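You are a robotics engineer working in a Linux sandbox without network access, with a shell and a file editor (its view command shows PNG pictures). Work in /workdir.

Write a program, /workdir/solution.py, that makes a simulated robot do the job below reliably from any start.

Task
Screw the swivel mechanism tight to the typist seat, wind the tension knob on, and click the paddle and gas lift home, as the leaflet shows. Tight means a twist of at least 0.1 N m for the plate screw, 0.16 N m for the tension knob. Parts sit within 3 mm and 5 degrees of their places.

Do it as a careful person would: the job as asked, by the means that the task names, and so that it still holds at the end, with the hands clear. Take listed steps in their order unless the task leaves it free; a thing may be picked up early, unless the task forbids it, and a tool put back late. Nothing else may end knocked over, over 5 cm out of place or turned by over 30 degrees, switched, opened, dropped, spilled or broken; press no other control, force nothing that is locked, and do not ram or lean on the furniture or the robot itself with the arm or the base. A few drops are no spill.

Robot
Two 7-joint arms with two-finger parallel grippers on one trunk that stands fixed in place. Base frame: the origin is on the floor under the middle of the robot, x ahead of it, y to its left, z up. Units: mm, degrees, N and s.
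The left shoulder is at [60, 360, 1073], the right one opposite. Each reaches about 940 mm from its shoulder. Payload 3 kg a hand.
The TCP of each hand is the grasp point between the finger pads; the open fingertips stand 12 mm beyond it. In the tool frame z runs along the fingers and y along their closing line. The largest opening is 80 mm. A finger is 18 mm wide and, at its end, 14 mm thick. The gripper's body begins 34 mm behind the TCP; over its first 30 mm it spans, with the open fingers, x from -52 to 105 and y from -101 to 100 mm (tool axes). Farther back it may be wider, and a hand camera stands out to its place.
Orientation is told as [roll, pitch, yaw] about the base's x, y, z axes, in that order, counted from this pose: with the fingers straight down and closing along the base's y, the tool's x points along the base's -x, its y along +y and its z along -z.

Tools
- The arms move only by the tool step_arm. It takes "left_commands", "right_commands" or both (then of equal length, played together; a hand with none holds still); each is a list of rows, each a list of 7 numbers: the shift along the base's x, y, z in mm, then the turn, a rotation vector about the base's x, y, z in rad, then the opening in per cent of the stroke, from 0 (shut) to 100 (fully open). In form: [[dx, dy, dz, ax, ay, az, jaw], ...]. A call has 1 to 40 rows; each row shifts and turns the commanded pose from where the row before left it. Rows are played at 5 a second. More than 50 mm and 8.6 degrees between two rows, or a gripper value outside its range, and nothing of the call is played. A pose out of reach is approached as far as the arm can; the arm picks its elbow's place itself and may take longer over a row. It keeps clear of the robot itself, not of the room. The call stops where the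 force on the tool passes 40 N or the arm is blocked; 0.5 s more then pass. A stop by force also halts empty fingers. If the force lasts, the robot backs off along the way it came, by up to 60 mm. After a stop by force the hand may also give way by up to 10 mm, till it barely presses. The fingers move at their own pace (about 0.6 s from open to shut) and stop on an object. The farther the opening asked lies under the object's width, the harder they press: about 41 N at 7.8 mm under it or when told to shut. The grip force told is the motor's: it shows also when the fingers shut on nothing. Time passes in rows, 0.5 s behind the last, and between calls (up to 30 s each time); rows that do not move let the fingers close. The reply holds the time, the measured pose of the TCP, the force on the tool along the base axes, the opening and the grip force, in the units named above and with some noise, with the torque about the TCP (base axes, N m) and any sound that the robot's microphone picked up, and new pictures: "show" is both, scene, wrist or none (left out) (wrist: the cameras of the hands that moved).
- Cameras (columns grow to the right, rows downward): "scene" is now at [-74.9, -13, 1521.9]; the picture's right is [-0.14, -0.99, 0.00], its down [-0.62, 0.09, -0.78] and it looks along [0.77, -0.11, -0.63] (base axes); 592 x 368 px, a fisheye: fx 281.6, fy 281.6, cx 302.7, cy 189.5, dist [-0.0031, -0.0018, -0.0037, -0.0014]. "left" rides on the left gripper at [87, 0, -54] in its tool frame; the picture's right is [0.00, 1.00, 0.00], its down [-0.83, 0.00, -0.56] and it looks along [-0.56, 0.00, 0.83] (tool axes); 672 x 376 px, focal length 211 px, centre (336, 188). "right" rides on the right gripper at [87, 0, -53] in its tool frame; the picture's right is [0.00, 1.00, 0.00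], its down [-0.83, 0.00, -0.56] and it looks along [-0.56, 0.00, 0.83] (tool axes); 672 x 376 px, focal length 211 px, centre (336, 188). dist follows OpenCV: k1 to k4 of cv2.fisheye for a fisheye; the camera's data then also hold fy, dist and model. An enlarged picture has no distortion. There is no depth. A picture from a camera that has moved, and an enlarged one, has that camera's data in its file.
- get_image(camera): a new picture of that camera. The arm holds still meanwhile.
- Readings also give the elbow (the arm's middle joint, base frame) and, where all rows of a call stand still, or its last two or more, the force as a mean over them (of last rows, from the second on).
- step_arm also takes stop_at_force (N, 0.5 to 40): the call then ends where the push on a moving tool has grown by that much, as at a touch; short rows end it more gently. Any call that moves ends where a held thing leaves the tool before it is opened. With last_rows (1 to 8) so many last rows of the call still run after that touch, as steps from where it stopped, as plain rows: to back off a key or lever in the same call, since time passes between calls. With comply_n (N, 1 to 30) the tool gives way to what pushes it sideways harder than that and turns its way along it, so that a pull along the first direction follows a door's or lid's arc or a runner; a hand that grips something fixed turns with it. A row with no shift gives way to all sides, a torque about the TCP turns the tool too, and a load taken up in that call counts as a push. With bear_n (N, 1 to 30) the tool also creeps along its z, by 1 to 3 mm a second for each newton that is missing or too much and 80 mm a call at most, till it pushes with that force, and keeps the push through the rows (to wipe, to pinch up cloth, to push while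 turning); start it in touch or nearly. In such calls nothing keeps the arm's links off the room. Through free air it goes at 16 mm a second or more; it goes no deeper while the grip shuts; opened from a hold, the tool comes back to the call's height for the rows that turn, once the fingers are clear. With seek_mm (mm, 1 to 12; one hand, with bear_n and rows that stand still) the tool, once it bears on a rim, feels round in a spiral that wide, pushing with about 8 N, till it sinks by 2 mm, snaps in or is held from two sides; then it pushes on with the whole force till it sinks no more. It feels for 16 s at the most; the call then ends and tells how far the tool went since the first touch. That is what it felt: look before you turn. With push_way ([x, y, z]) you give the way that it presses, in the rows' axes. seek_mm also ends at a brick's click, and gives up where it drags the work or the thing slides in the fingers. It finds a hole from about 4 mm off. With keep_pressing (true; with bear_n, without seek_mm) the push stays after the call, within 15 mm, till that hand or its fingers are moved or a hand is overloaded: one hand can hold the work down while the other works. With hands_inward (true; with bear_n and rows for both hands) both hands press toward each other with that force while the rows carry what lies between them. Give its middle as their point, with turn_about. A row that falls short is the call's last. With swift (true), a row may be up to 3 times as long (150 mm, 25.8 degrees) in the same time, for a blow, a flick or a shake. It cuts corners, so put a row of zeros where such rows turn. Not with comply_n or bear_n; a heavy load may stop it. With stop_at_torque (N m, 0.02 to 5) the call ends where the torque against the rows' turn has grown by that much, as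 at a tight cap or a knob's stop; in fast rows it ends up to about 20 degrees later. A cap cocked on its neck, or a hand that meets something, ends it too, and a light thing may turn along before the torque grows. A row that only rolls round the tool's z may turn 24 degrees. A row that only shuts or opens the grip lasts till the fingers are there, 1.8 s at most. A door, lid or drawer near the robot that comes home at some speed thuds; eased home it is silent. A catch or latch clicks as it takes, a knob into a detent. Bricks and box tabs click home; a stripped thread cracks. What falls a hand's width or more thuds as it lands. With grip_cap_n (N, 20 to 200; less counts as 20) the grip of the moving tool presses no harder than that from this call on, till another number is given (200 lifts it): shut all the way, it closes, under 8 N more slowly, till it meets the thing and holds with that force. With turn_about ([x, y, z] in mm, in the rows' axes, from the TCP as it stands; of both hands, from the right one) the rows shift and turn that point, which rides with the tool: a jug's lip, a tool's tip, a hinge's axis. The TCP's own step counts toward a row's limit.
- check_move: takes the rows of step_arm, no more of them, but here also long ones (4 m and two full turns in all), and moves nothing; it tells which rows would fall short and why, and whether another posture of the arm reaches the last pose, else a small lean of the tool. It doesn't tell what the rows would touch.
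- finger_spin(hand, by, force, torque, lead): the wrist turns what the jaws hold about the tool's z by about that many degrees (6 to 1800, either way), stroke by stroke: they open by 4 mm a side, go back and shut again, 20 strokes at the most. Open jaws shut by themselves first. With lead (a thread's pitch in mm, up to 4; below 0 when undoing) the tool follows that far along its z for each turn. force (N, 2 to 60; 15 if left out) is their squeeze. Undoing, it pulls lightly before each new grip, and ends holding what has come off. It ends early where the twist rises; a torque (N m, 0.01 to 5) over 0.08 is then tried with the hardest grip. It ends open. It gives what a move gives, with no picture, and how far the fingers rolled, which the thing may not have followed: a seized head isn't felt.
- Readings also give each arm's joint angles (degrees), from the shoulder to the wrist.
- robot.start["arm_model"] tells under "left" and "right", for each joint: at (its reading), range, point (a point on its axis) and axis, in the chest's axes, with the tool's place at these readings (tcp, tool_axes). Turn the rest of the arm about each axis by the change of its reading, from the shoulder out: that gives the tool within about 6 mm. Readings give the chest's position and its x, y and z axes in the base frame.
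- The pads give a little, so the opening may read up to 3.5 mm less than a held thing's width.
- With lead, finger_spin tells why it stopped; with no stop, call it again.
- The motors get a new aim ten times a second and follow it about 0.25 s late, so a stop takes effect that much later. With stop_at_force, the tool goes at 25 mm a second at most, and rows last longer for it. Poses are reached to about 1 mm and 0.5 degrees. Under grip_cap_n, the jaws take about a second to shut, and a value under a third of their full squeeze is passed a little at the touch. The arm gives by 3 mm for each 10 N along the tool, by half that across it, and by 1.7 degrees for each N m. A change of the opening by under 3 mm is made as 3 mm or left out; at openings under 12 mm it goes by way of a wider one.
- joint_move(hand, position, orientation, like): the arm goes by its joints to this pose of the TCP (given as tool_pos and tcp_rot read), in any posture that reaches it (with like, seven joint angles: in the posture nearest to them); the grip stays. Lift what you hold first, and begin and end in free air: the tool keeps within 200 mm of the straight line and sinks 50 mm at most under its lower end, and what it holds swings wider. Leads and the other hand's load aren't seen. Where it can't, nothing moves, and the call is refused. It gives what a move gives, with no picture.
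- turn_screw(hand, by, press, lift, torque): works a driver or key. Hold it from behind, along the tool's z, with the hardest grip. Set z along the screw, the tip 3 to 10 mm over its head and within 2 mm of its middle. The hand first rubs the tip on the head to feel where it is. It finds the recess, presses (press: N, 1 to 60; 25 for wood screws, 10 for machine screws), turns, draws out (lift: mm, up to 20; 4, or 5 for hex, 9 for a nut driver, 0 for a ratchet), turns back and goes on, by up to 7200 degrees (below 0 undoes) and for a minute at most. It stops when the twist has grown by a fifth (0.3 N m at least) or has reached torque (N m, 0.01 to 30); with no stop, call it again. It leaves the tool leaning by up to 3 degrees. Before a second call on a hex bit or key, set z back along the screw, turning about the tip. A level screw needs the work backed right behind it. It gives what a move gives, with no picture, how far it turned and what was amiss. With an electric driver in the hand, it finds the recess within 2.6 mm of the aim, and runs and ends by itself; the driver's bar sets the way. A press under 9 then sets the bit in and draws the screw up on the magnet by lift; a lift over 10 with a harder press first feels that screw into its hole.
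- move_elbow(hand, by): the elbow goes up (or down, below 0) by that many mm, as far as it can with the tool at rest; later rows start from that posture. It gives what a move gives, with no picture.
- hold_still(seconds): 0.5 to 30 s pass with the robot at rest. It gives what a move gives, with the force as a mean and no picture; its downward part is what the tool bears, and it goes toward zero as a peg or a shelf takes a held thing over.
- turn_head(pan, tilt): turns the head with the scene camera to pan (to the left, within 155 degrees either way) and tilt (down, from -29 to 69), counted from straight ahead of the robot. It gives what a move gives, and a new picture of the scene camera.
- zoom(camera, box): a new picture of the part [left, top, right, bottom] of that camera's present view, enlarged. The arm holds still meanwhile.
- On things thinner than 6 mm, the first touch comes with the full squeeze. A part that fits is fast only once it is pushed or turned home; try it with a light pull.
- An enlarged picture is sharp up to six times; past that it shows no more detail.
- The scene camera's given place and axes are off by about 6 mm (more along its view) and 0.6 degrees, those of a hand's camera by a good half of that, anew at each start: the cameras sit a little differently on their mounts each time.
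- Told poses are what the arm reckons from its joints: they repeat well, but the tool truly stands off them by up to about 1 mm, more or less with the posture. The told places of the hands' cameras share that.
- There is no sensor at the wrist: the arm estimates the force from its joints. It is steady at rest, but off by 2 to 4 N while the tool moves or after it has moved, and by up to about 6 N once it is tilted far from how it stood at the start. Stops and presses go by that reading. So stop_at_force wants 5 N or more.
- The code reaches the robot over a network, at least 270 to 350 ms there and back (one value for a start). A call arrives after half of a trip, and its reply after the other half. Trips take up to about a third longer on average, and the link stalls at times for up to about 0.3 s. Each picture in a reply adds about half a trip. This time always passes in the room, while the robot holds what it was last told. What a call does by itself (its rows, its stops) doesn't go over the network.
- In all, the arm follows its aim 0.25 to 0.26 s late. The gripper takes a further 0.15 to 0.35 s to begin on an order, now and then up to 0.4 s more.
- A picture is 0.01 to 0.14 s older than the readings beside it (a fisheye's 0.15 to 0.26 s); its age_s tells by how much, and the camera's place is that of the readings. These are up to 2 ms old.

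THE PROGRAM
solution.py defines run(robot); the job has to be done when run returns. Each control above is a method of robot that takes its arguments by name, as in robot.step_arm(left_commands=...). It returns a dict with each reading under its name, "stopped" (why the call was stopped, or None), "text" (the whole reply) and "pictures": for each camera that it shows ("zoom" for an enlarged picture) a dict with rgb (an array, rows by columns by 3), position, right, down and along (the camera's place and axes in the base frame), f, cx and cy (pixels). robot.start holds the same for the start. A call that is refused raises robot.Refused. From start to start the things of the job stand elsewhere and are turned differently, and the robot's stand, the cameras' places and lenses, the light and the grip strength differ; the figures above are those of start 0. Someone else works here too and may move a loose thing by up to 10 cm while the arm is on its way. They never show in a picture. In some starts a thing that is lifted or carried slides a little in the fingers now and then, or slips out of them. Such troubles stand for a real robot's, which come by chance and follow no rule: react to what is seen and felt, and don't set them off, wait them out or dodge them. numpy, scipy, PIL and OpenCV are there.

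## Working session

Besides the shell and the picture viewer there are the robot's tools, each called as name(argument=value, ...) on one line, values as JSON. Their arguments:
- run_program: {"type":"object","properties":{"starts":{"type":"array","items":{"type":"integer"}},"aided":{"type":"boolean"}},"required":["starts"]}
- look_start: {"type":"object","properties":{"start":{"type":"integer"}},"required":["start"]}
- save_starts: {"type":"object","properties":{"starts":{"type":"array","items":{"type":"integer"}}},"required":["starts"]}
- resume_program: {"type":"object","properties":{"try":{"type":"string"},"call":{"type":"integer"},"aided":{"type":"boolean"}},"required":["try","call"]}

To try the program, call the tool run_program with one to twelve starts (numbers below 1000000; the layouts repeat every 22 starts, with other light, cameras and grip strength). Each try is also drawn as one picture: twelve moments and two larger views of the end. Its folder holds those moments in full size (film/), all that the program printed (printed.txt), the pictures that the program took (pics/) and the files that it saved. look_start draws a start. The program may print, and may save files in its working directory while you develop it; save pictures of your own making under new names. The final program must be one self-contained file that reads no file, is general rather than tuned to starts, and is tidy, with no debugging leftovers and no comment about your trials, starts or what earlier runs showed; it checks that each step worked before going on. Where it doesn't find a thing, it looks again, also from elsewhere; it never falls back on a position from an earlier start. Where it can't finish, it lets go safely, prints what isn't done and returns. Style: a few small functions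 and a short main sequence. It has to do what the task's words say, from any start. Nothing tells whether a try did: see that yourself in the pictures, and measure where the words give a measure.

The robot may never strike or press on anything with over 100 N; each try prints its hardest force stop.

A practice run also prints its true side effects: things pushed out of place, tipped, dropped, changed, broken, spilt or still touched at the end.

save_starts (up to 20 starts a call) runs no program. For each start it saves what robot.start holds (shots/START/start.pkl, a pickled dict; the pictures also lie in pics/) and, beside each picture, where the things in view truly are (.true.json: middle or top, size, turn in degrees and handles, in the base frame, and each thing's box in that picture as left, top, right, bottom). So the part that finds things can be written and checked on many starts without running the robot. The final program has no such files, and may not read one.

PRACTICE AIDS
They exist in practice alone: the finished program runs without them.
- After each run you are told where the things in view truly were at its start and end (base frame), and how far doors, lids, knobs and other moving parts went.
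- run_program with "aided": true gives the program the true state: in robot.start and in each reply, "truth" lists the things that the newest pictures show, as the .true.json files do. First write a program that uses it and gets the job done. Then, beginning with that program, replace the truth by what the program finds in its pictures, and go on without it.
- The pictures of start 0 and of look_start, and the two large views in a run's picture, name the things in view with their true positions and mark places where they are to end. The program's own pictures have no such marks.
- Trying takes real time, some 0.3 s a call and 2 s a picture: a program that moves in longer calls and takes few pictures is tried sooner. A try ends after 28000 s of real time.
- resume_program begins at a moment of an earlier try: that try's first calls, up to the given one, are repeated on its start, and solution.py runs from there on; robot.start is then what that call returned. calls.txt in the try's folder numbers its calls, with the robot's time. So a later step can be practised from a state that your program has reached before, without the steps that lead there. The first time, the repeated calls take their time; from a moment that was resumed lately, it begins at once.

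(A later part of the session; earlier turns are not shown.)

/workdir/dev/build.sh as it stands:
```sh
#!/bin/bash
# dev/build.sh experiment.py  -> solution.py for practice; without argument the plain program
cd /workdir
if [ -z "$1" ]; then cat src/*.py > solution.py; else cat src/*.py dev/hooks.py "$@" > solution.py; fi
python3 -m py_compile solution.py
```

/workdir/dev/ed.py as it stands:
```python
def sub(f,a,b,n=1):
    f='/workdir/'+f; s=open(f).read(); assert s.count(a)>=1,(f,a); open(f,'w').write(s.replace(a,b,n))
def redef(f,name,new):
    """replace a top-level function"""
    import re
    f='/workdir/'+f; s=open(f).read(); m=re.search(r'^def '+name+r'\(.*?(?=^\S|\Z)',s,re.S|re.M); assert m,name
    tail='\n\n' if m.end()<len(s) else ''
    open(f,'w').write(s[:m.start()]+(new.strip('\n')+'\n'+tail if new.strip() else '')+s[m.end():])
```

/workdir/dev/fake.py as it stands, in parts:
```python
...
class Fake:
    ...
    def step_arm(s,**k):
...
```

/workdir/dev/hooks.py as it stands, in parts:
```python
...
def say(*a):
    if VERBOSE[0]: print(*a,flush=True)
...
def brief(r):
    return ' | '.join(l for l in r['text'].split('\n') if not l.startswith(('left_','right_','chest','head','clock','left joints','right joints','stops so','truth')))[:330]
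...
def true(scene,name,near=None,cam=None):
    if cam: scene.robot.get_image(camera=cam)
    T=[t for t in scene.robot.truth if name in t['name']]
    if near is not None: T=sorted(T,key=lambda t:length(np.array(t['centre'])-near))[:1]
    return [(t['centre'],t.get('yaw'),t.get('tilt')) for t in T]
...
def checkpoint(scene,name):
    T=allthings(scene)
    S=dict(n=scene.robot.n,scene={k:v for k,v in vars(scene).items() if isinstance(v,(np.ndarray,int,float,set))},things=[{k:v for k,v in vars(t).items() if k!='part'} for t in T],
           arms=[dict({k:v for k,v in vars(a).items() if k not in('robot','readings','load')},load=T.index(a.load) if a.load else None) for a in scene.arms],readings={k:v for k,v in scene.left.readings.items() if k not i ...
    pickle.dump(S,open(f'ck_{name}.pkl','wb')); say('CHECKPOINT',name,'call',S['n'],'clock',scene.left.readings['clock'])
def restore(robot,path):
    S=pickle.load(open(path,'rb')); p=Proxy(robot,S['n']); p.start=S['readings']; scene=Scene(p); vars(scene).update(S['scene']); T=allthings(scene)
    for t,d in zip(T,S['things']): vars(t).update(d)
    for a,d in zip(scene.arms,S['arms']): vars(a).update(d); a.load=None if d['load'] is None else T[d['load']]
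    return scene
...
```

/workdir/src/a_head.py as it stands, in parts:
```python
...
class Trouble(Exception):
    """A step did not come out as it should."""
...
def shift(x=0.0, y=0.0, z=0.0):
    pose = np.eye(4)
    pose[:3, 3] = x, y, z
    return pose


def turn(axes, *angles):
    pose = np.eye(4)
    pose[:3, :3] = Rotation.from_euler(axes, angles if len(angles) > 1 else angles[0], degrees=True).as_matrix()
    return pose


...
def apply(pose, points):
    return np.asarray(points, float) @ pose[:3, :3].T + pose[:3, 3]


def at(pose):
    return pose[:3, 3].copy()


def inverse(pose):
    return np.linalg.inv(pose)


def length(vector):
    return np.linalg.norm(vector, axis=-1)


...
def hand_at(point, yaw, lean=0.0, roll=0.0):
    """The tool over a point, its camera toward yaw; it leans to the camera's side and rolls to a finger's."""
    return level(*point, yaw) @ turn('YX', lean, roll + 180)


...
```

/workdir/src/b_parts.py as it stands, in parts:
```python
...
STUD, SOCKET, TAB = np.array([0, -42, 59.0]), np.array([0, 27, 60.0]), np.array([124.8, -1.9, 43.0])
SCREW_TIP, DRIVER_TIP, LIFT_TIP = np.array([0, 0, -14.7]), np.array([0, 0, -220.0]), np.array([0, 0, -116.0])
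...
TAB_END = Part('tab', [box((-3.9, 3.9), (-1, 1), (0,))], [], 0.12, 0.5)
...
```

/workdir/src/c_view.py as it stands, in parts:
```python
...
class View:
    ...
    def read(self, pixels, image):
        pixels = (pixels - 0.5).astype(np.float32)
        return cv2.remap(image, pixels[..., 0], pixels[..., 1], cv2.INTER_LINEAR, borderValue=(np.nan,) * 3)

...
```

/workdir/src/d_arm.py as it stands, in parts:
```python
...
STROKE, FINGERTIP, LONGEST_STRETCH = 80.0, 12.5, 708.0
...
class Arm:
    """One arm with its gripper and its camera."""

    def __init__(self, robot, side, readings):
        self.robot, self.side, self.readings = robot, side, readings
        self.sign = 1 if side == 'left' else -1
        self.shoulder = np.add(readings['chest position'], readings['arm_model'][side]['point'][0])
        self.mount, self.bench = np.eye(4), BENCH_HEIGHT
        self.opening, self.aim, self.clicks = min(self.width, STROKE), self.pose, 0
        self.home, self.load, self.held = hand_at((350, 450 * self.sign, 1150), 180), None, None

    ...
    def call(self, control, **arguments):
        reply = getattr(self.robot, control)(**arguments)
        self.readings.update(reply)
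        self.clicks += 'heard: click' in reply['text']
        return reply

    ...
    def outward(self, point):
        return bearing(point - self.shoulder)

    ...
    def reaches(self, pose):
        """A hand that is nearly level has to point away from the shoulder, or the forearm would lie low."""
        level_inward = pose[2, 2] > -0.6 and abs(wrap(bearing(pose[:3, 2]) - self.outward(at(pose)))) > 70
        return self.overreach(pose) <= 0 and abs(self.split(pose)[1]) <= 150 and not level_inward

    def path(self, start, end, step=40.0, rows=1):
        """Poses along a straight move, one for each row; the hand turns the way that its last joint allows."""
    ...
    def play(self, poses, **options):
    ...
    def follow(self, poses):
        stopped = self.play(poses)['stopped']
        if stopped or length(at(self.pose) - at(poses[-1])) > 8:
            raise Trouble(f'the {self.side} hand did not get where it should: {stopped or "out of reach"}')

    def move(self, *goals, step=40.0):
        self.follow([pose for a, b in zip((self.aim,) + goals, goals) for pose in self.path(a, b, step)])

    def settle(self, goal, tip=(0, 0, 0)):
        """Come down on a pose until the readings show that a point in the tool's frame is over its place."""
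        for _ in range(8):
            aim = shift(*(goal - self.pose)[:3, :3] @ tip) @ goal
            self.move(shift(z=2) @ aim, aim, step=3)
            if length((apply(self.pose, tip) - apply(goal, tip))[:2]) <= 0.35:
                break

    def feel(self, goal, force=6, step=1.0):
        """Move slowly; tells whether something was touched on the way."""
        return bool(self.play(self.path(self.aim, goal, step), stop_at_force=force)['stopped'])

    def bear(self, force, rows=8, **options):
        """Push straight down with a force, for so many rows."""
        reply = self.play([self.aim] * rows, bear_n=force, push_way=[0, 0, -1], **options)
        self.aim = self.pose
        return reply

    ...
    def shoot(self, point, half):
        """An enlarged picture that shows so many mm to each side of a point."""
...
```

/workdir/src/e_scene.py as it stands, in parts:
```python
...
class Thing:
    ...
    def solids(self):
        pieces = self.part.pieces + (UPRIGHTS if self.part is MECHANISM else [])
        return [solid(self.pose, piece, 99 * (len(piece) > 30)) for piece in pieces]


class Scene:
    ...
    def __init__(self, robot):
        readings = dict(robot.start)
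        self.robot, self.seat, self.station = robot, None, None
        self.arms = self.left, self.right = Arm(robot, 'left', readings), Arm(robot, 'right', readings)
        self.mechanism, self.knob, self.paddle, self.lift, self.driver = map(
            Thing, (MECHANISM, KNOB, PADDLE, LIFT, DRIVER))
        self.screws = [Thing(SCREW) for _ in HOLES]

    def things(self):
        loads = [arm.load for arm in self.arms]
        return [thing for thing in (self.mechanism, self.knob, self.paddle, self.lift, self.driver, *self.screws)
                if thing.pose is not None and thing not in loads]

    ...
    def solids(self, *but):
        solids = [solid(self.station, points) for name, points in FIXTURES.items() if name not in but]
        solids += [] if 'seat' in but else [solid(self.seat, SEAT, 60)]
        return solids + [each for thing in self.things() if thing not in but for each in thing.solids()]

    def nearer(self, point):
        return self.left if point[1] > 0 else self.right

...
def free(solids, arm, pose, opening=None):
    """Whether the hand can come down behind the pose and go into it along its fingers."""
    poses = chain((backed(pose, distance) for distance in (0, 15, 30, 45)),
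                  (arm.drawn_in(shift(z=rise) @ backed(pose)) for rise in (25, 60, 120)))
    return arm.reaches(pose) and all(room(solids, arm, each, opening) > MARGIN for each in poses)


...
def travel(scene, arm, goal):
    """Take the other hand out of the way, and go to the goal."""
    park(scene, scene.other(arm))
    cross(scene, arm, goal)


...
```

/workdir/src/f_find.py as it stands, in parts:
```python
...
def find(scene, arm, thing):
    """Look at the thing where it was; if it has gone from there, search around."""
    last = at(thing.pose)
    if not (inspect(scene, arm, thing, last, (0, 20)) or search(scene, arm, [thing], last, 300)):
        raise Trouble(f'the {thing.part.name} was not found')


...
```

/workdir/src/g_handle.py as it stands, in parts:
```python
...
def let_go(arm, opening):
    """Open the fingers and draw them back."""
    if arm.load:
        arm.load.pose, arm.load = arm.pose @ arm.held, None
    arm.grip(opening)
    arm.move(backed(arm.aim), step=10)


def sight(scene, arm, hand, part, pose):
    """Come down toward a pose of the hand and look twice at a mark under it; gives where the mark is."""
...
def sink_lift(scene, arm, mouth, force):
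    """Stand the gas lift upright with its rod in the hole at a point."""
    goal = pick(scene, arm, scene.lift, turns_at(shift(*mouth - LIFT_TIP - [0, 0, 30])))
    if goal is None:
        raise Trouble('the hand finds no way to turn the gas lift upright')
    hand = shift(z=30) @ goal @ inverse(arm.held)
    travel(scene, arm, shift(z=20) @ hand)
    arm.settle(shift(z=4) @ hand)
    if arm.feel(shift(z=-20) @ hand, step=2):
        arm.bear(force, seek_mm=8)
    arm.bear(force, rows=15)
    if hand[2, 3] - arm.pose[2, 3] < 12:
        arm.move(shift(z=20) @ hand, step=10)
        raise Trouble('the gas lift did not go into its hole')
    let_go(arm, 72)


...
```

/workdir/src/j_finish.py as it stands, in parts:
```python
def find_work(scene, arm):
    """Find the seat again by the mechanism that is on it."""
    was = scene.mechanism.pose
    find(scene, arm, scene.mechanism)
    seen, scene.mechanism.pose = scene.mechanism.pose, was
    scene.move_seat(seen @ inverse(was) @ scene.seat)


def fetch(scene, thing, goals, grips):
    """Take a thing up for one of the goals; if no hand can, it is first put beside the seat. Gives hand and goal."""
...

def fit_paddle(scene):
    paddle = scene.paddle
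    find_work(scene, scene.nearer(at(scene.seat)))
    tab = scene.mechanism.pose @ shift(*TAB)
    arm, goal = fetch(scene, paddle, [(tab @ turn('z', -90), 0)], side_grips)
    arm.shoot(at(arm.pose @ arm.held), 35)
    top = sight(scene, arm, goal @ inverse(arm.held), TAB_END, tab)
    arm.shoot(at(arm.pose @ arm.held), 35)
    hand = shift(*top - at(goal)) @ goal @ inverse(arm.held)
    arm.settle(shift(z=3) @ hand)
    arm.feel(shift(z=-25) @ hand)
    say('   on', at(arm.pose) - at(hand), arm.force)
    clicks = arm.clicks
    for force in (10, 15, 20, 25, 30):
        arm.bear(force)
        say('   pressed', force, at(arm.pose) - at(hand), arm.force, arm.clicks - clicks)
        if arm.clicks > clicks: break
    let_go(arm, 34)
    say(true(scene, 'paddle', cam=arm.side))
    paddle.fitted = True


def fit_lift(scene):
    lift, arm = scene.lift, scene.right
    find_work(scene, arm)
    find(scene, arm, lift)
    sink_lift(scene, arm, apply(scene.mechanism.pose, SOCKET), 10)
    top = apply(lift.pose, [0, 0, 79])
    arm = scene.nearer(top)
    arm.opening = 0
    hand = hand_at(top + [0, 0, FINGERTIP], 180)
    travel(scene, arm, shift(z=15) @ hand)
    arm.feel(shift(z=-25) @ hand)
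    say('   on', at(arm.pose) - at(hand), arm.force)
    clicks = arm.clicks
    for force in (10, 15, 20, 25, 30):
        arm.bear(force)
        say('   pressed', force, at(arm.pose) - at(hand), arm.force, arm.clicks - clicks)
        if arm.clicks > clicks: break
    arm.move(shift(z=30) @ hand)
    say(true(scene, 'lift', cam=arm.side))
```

View /workdir/my/a.png

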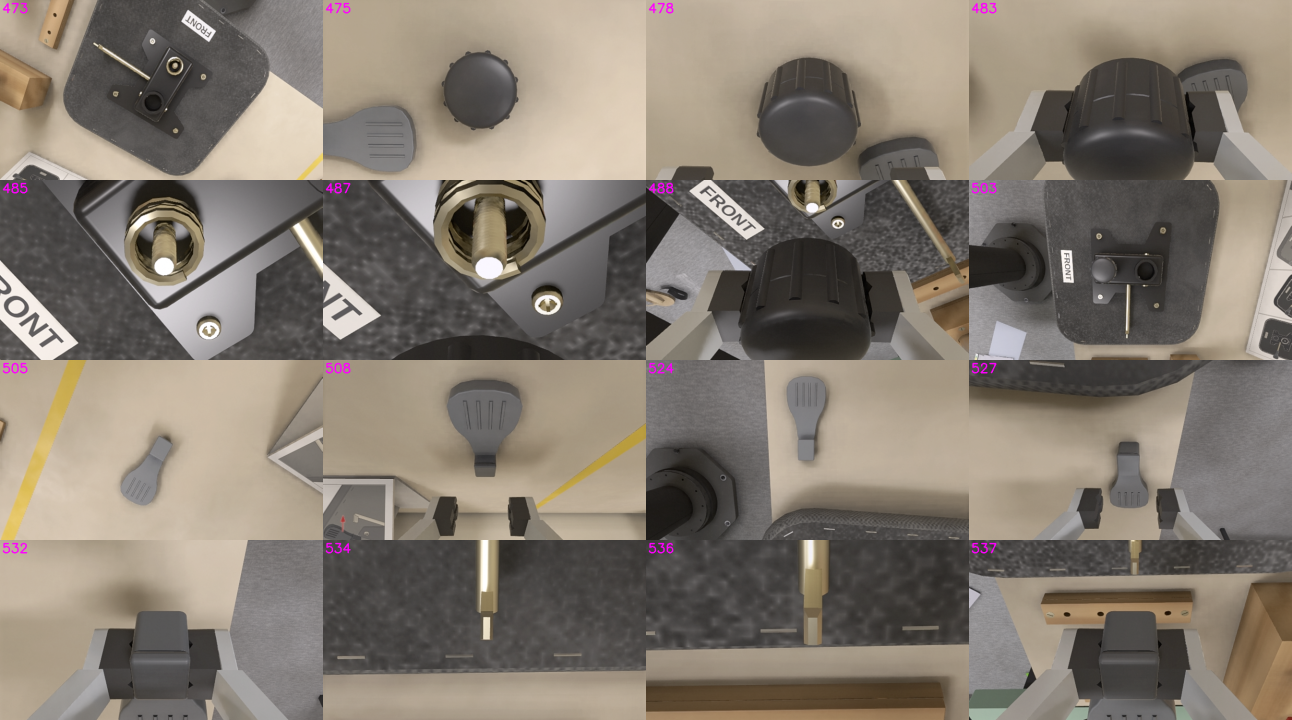

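```bash
cd /workdir; tail -12 runs/039_start5/calls.txt; cat > dev/x6.py <<'E'
def run(robot):
    for k,v in robot.start.items():
        if k=='text': print(v)
    r=robot.step_arm(left_commands=[[0,0,0,0,0,0,0]]*3); print(r['left_tool_pos'],r['left_contact_force'])
    r=robot.step_arm(left_commands=[[0,0,0,0,0,0,42]]*4); print(r['left_tool_pos'],r['left_contact_force'])
    r=robot.step_arm(left_commands=[[0,0,9,0,0,0,42]]*5); print(r['left_tool_pos'],r['left_contact_force'],brief(r))
E
dev/build.sh dev/x6.py
```

```text
535 1388.1 s step_arm
536 1388.5 s zoom
537 1388.9 s zoom
538 1392.5 s step_arm
539 1396.5 s step_arm
540 1398.9 s step_arm
541 1401.3 s step_arm
542 1403.7 s step_arm
543 1406.1 s step_arm
544 1408.5 s step_arm
545 1411.4 s step_arm
546 1413.2 s step_arm
```

resume_program(try="039_start5", call=544)

```text
start 5: the program ran to its end; ended at 1415 s after 3 calls; force stops 0; side effects: none; picture: runs/040_start5/film.png
truly, at the start (base frame, mm): typist seat middle [731.0, 9.0, 767.0], turned -90.0 degrees; swivel mechanism middle [675.0, 309.0, 770.0], turned 88.0 degrees; plate screw middle [533.0, -99.0, 744.0], turned -14.0 degrees; plate screw middle [550.0, -60.0, 744.0], turned 91.0 degrees; plate screw middle [648.0, -421.0, 744.0], turned -150.0 degrees; plate screw middle [726.0, -280.0, 744.0], turned 167.0 degrees; tension knob middle [801.0, 301.0, 754.0], turned -42.0 degrees; lever paddle middle [885.0, 331.0, 750.0], turned -180.0 degrees; short gas lift middle [547.0, -404.0, 765.0], turned 89.0 degrees; electric cross screwdriver middle [805.0, -263.0, 899.0], turned -90.0 degrees; way bar (green end pushed in: it drives in; red: o middle [800.0, -263.0, 848.0], slid to 5.0 (shut -5.0, open 5.0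); cross screwdriver middle [805.0, -348.0, 841.0], turned -90.0 degrees; electric cross screwdriver shaft middle [806.0, -263.0, 795.0], turned to -0.0 degrees (shut 0.0, open 360.0)
truly, at the end (base frame, mm): typist seat middle [662.0, 9.0, 767.0], turned -92.0 degrees; swivel mechanism middle [662.0, -15.0, 825.0], turned -91.0 degrees; tension knob middle [621.0, 11.0, 856.0], turned 84.0 degrees; lever paddle middle [657.0, -146.0, 831.0], turned -91.0 degrees; short gas lift middle [616.0, -335.0, 841.0], turned 129.0 degrees; way bar (green end pushed in: it drives in; red: o middle [799.0, -262.0, 848.0], slid to 5.0 (shut -5.0, open 5.0); electric cross screwdriver middle [803.0, -262.0, 899.0], turned -90.0 degrees; cross screwdriver middle [805.0, -348.0, 841.0], turned -90.0 degrees; leaflet middle [1065.0, 10.0, 873.0], turned -90.0 degrees
truly, parts that move: way bar (green end pushed in: it drives in; red: o slides from -5 (shut) to 5 (open) mm: 5 at the start, 5 to 5 on the way, 5 at the end; electric cross screwdriver shaft turns from 0 (shut) to 360 (open) degrees: -0 at the start, -0 to -0 on the way, -0 at the end
clock: 1408.5
left_tool_pos: [657.4, -116.0, 834.7]
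left_tcp_rot: [0.4, -0.3, -91.0]
left_contact_force: [-5.0, 4.4, 28.1]
left_mean force: [-5.36, 4.48, 29.14]
left_torque: [-0.02, 0.23, 0.12]
left_gripper_width: 18.0
left_gripper_force: 40.1
left_joint angles: [23.9, 58.7, 23.0, 66.4, -23.0, 58.7, -42.5]
left_elbow: [329.9, 204.9, 1171.9]
right_tool_pos: [349.2, -449.1, 1150.7]
right_tcp_rot: [-0.2, -0.1, 0.0]
right_contact_force: [0.7, 3.2, -0.7]
right_mean force: [0.7, 3.15, -0.77]
right_torque: [-0.44, 0.21, -0.03]
right_gripper_width: 64.1
right_gripper_force: 0.1
right_joint angles: [-6.2, -48.1, -8.1, 148.1, -6.4, 79.7, -10.5]
right_elbow: [-120.8, -351.9, 1344.9]
left joints allow a turn about the tool's z of: [180.0, -180.0]
chest position: [-0.6, 0.3, 1073.0]
chest axes: [[1.0, 0.0, 0.0008], [0.0, 1.0, -0.0002], [-0.0008, 0.0002, 1.0]]
head pan, tilt: [0.0, 42.1]
[657.4, -116.0, 834.7] [-5.0, 4.2, 28.4]
[657.4, -116.0, 834.8] [1.5, 0.7, 0.6]
[656.4, -114.5, 862.6] [0.5, 0.9, -1.6]
```

```bash
cd /workdir; cat > /tmp/p.py <<'E'
exec(open('/workdir/dev/ed.py').read())
sub('src/d_arm.py',"""        self.clicks += 'heard: click' in reply['text']
""","""        self.sounds += [line for line in reply['text'].splitlines() if line.startswith('heard')]
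""")
sub('src/d_arm.py',"self.opening, self.aim, self.clicks = min(self.width, STROKE), self.pose, 0","self.opening, self.aim = min(self.width, STROKE), self.pose")
sub('src/d_arm.py',"""    def __init__(self, robot, side, readings):
        self.robot, self.side, self.readings = robot, side, readings
""","""    def __init__(self, robot, side, readings, sounds):
        self.robot, self.side, self.readings, self.sounds = robot, side, readings, sounds
""")
sub('src/e_scene.py',"""        self.robot, self.seat, self.station = robot, None, None
        self.arms = self.left, self.right = Arm(robot, 'left', readings), Arm(robot, 'right', readings)
""","""        self.robot, self.seat, self.station, self.sounds = robot, None, None, []
        self.arms = self.left, self.right = [Arm(robot, side, readings, self.sounds) for side in ('left', 'right')]
""")
sub('src/e_scene.py',"""    def things(self):""","""    def heard(self, *words):
        return any(word in sound for word in words for sound in self.sounds)

    def things(self):""")
sub('dev/hooks.py',"not in('robot','readings','load')","not in('robot','readings','load','sounds')")
sub('src/d_arm.py',"""        stopped = self.play(poses)['stopped']
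        if stopped or""","""        stopped = self.play(poses)['stopped']
        if not stopped and length(at(self.pose) - at(poses[-1])) > 3:
            stopped = self.play(self.path(self.aim, poses[-1], 8))['stopped']
        if stopped or""")
redef('src/j_finish.py','fit_paddle','''
def press_home(scene, thing, top):
    """Press on the top of a part with shut fingers, harder and harder till it snaps home."""
    top = apply(thing.pose, top)
    arm = min(scene.arms, key=lambda arm: length(top - arm.shoulder))
    solids, arm.opening = scene.solids(thing), 0
    hands = [hand_at(top, arm.outward(top) + 180, lean) @ shift(z=-FINGERTIP) for lean in (0, 10, 20, 30)]
    hand = next(hand for hand in hands if free(solids, arm, hand) and arm.reaches(shift(z=20) @ hand))
    travel(scene, arm, shift(z=20) @ hand)
    if not arm.feel(shift(z=-20) @ hand):
        raise Trouble(f'the {thing.part.name} was not felt in its place')
    say('   top', at(arm.pose) - at(hand), arm.force)
    for force in (15, 22, 30):
        if not scene.heard('snap', 'click'):
            arm.bear(force)
            say('   pressed', force, at(arm.pose) - at(hand), arm.force)
    if not scene.heard('snap', 'click'):
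        arm.feel(shift(z=-3) @ arm.aim, force=8, step=0.4)
        say('   pressed', at(arm.pose) - at(hand), arm.force)
    arm.bear(2)
    say('   eased', at(arm.pose) - at(hand), arm.force)
    arm.move(shift(z=30) @ hand, step=10)
    say(true(scene, thing.part.name, cam=arm.side))
    if not scene.heard('snap', 'click'):
        raise Trouble(f'the {thing.part.name} did not click home')


def fit_paddle(scene):
    paddle = scene.paddle
    find_work(scene, scene.nearer(at(scene.seat)))
    tab = scene.mechanism.pose @ shift(*TAB)
    arm, goal = fetch(scene, paddle, [(tab @ turn('z', -90), 0)], side_grips)
    top = sight(scene, arm, goal @ inverse(arm.held), TAB_END, tab)
    hand = shift(*top - at(goal)) @ goal @ inverse(arm.held)
    arm.settle(shift(z=3) @ hand)
    arm.feel(shift(z=-25) @ hand)
    say('   on', at(arm.pose) - at(hand), arm.force)
    arm.bear(10)
    arm.bear(2)
    say('   on', at(arm.pose) - at(hand), arm.force)
    let_go(arm, 34)
    paddle.fitted = True
    press_home(scene, paddle, [0, 0, 20])
''')
redef('src/j_finish.py','fit_lift','''
def fit_lift(scene):
    lift, arm = scene.lift, scene.right
    scene.sounds.clear()
    find_work(scene, arm)
    find(scene, arm, lift)
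    sink_lift(scene, arm, apply(scene.mechanism.pose, SOCKET), 10)
    press_home(scene, lift, [0, 0, 79])
''')
sub('src/g_handle.py',"""    arm.settle(shift(z=4) @ hand)
    if arm.feel(shift(z=-20) @ hand, step=2):
        arm.bear(force, seek_mm=8)
    arm.bear(force, rows=15)
""","""    arm.shoot(mouth, 30)
    arm.settle(shift(z=4) @ hand, apply(arm.held, LIFT_TIP))
    if arm.feel(shift(z=-12) @ hand, step=2):
        arm.bear(force, seek_mm=8)
    arm.bear(force, rows=15)
    arm.bear(2)
    say('   sunk', at(arm.pose) - at(hand), arm.force)
""")
E
python3 /tmp/p.py; cat > dev/x5.py <<'E'
def run(robot):
    scene=restore(robot,'/workdir/runs/039_start5/ck_knob.pkl')
    fit_paddle(scene)
    checkpoint(scene,'paddle')
    fit_lift(scene)
E
dev/build.sh dev/x5.py
```

```text
(no output)
```

resume_program(try="039_start5", call=501, aided=true)

```text
start 5: the program ran to its end; ended at 1518 s after 83 calls; force stops 0; side effects: none; picture: runs/041_start5/film.png
truly, at the start (base frame, mm): typist seat middle [731.0, 9.0, 767.0], turned -90.0 degrees; swivel mechanism middle [675.0, 309.0, 770.0], turned 88.0 degrees; plate screw middle [533.0, -99.0, 744.0], turned -14.0 degrees; plate screw middle [550.0, -60.0, 744.0], turned 91.0 degrees; plate screw middle [648.0, -421.0, 744.0], turned -150.0 degrees; plate screw middle [726.0, -280.0, 744.0], turned 167.0 degrees; tension knob middle [801.0, 301.0, 754.0], turned -42.0 degrees; lever paddle middle [885.0, 331.0, 750.0], turned -180.0 degrees; short gas lift middle [547.0, -404.0, 765.0], turned 89.0 degrees; electric cross screwdriver middle [805.0, -263.0, 899.0], turned -90.0 degrees; way bar (green end pushed in: it drives in; red: o middle [800.0, -263.0, 848.0], slid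 to 5.0 (shut -5.0, open 5.0); cross screwdriver middle [805.0, -348.0, 841.0], turned -90.0 degrees; electric cross screwdriver shaft middle [806.0, -263.0, 795.0], turned to -0.0 degrees (shut 0.0, open 360.0)
truly, at the end (base frame, mm): typist seat middle [662.0, 9.0, 767.0], turned -92.0 degrees; swivel mechanism middle [662.0, -15.0, 825.0], turned -91.0 degrees; plate screw middle [718.0, -62.0, 793.0], turned 162.0 degrees; plate screw middle [603.0, -44.0, 793.0], turned 151.0 degrees; plate screw middle [606.0, 68.0, 793.0], turned 18.0 degrees; plate screw middle [723.0, 78.0, 793.0], turned -4.0 degrees; tension knob middle [621.0, 11.0, 856.0], turned 84.0 degrees; lever paddle middle [656.0, -146.0, 831.0], turned -91.0 degrees; short gas lift middle [690.0, 9.0, 923.0], turned 167.0 degrees; electric cross screwdriver middle [803.0, -262.0, 899.0], turned -90.0 degrees; way bar (green end pushed in: it drives in; red: o middle [799.0, -262.0, 848.0], slid to 5.0 (shut -5.0, open 5.0); electric cross screwdriver shaft middle [805.0, -262.0, 795.0], turned to -7625.7 degrees (shut 0.0, open 360.0); cross screwdriver middle [805.0, -348.0, 841.0], turned -90.0 degrees; leaflet middle [1065.0, 10.0, 873.0], turned -90.0 degrees
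truly, parts that move: way bar (green end pushed in: it drives in; red: o slides from -5 (shut) to 5 (open) mm: 5 at the start, 5 to 5 on the way, 5 at the end; electric cross screwdriver shaft turns from 0 (shut) to 360 (open) degrees: -0 at the start, -7625.7 to -0 on the way, -7625.7 at the end
 inspect 503 mechanism True [660.7  10.3 794.1] y-91.1 [([662.0, -15.0, 825.0], -91.0, 0)]
 inspect 505 paddle True [912.7 331.5 739.1] y90.2 [([885.0, 331.0, 750.0], -180.0, 0)]
 take left paddle [914.4 332.2 739.1] y90.4 lean [  0. -25.] cost 10.3 w 17.8 # 512
 carried True left paddle # 523
 inspect 525 paddle True [558.2 250.1 739.1] y0.9 [([560.0, 280.0, 750.0], 90.0, 0)]
 take left paddle [558.3 251.8 739.1] y0.7 lean [-0.  0.] cost 2.0 w 18.0 # 532
  sight [0.  0.6 1.8]
   #538 step_arm > stopped in row 21 (left hand): the force on the tool changed by as much as was asked; the commanded pose now lies on the row's line, as far along as the tool got
   on [  0.5  -0.8 -17.2] [ 0.8 -0.7  0.9]
   on [  0.5  -0.8 -17.4] [ 3.6 -4.7  1. ]
   #545 step_arm > stopped in row 23 (right hand): the force on the tool changed by as much as was asked; the commanded pose now lies on the row's line, as far along as the tool got
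   top [ 0.7 -0.2  1.4] [1.6 0.4 0. ]
   pressed 15 [ 0.9 -0.   1.1] [-4.7 -2.5 15.3]
   pressed 22 [ 0.9 -0.   0.9] [-8.  -3.9 23.1]
   #548 step_arm > heard: snap
   pressed 30 [ 0.7 -0.5 -0.1] [-11.3  -5.3  29.2]
   eased [ 0.6 -0.4  0. ] [0.4 0.2 2. ]
[([656.0, -146.0, 831.0], -91.0, 0)]
CHECKPOINT paddle call 551 clock 1438.2
 inspect 553 mechanism True [664.5  10.8 795.2] y-91.2 [([662.0, -14.0, 825.0], -91.0, 0)]
 inspect 555 gas lift True [ 617.8 -334.6  856.2] y-0.1 [([616.0, -335.0, 841.0], 129.0, 0)]
 take right gas lift [ 620.8 -334.6  856.2] y-8.1 lean [-0.  0.] cost 0.0 w 46.3 # 562
   sunk [  0.4   0.1 -32.7] [ 2.7 -0.6 -5.3]
 sunk [691.9  10.4 938.5] [([690.0, 9.0, 924.0], 167.0, 0)]
   #578 step_arm > stopped in row 21 (left hand): the force on the tool changed by as much as was asked; the commanded pose now lies on the row's line, as far along as the tool got
   top [0.3 0.  3.4] [0.4 0.8 0.7]
   pressed 15 [0.8 0.1 3.4] [-0.5  0.9 15.3]
   pressed 22 [ 0.8 -0.3  3.4] [-0.4  1.5 22.1]
   #581 step_arm > heard: snap
   pressed 30 [ 0.3 -0.2  2.3] [-3.7  3.2 30.4]
   eased [0.1 0.2 2.3] [0.7 1.1 1.1]
[([690.0, 9.0, 923.0], 167.0, 0)]
```

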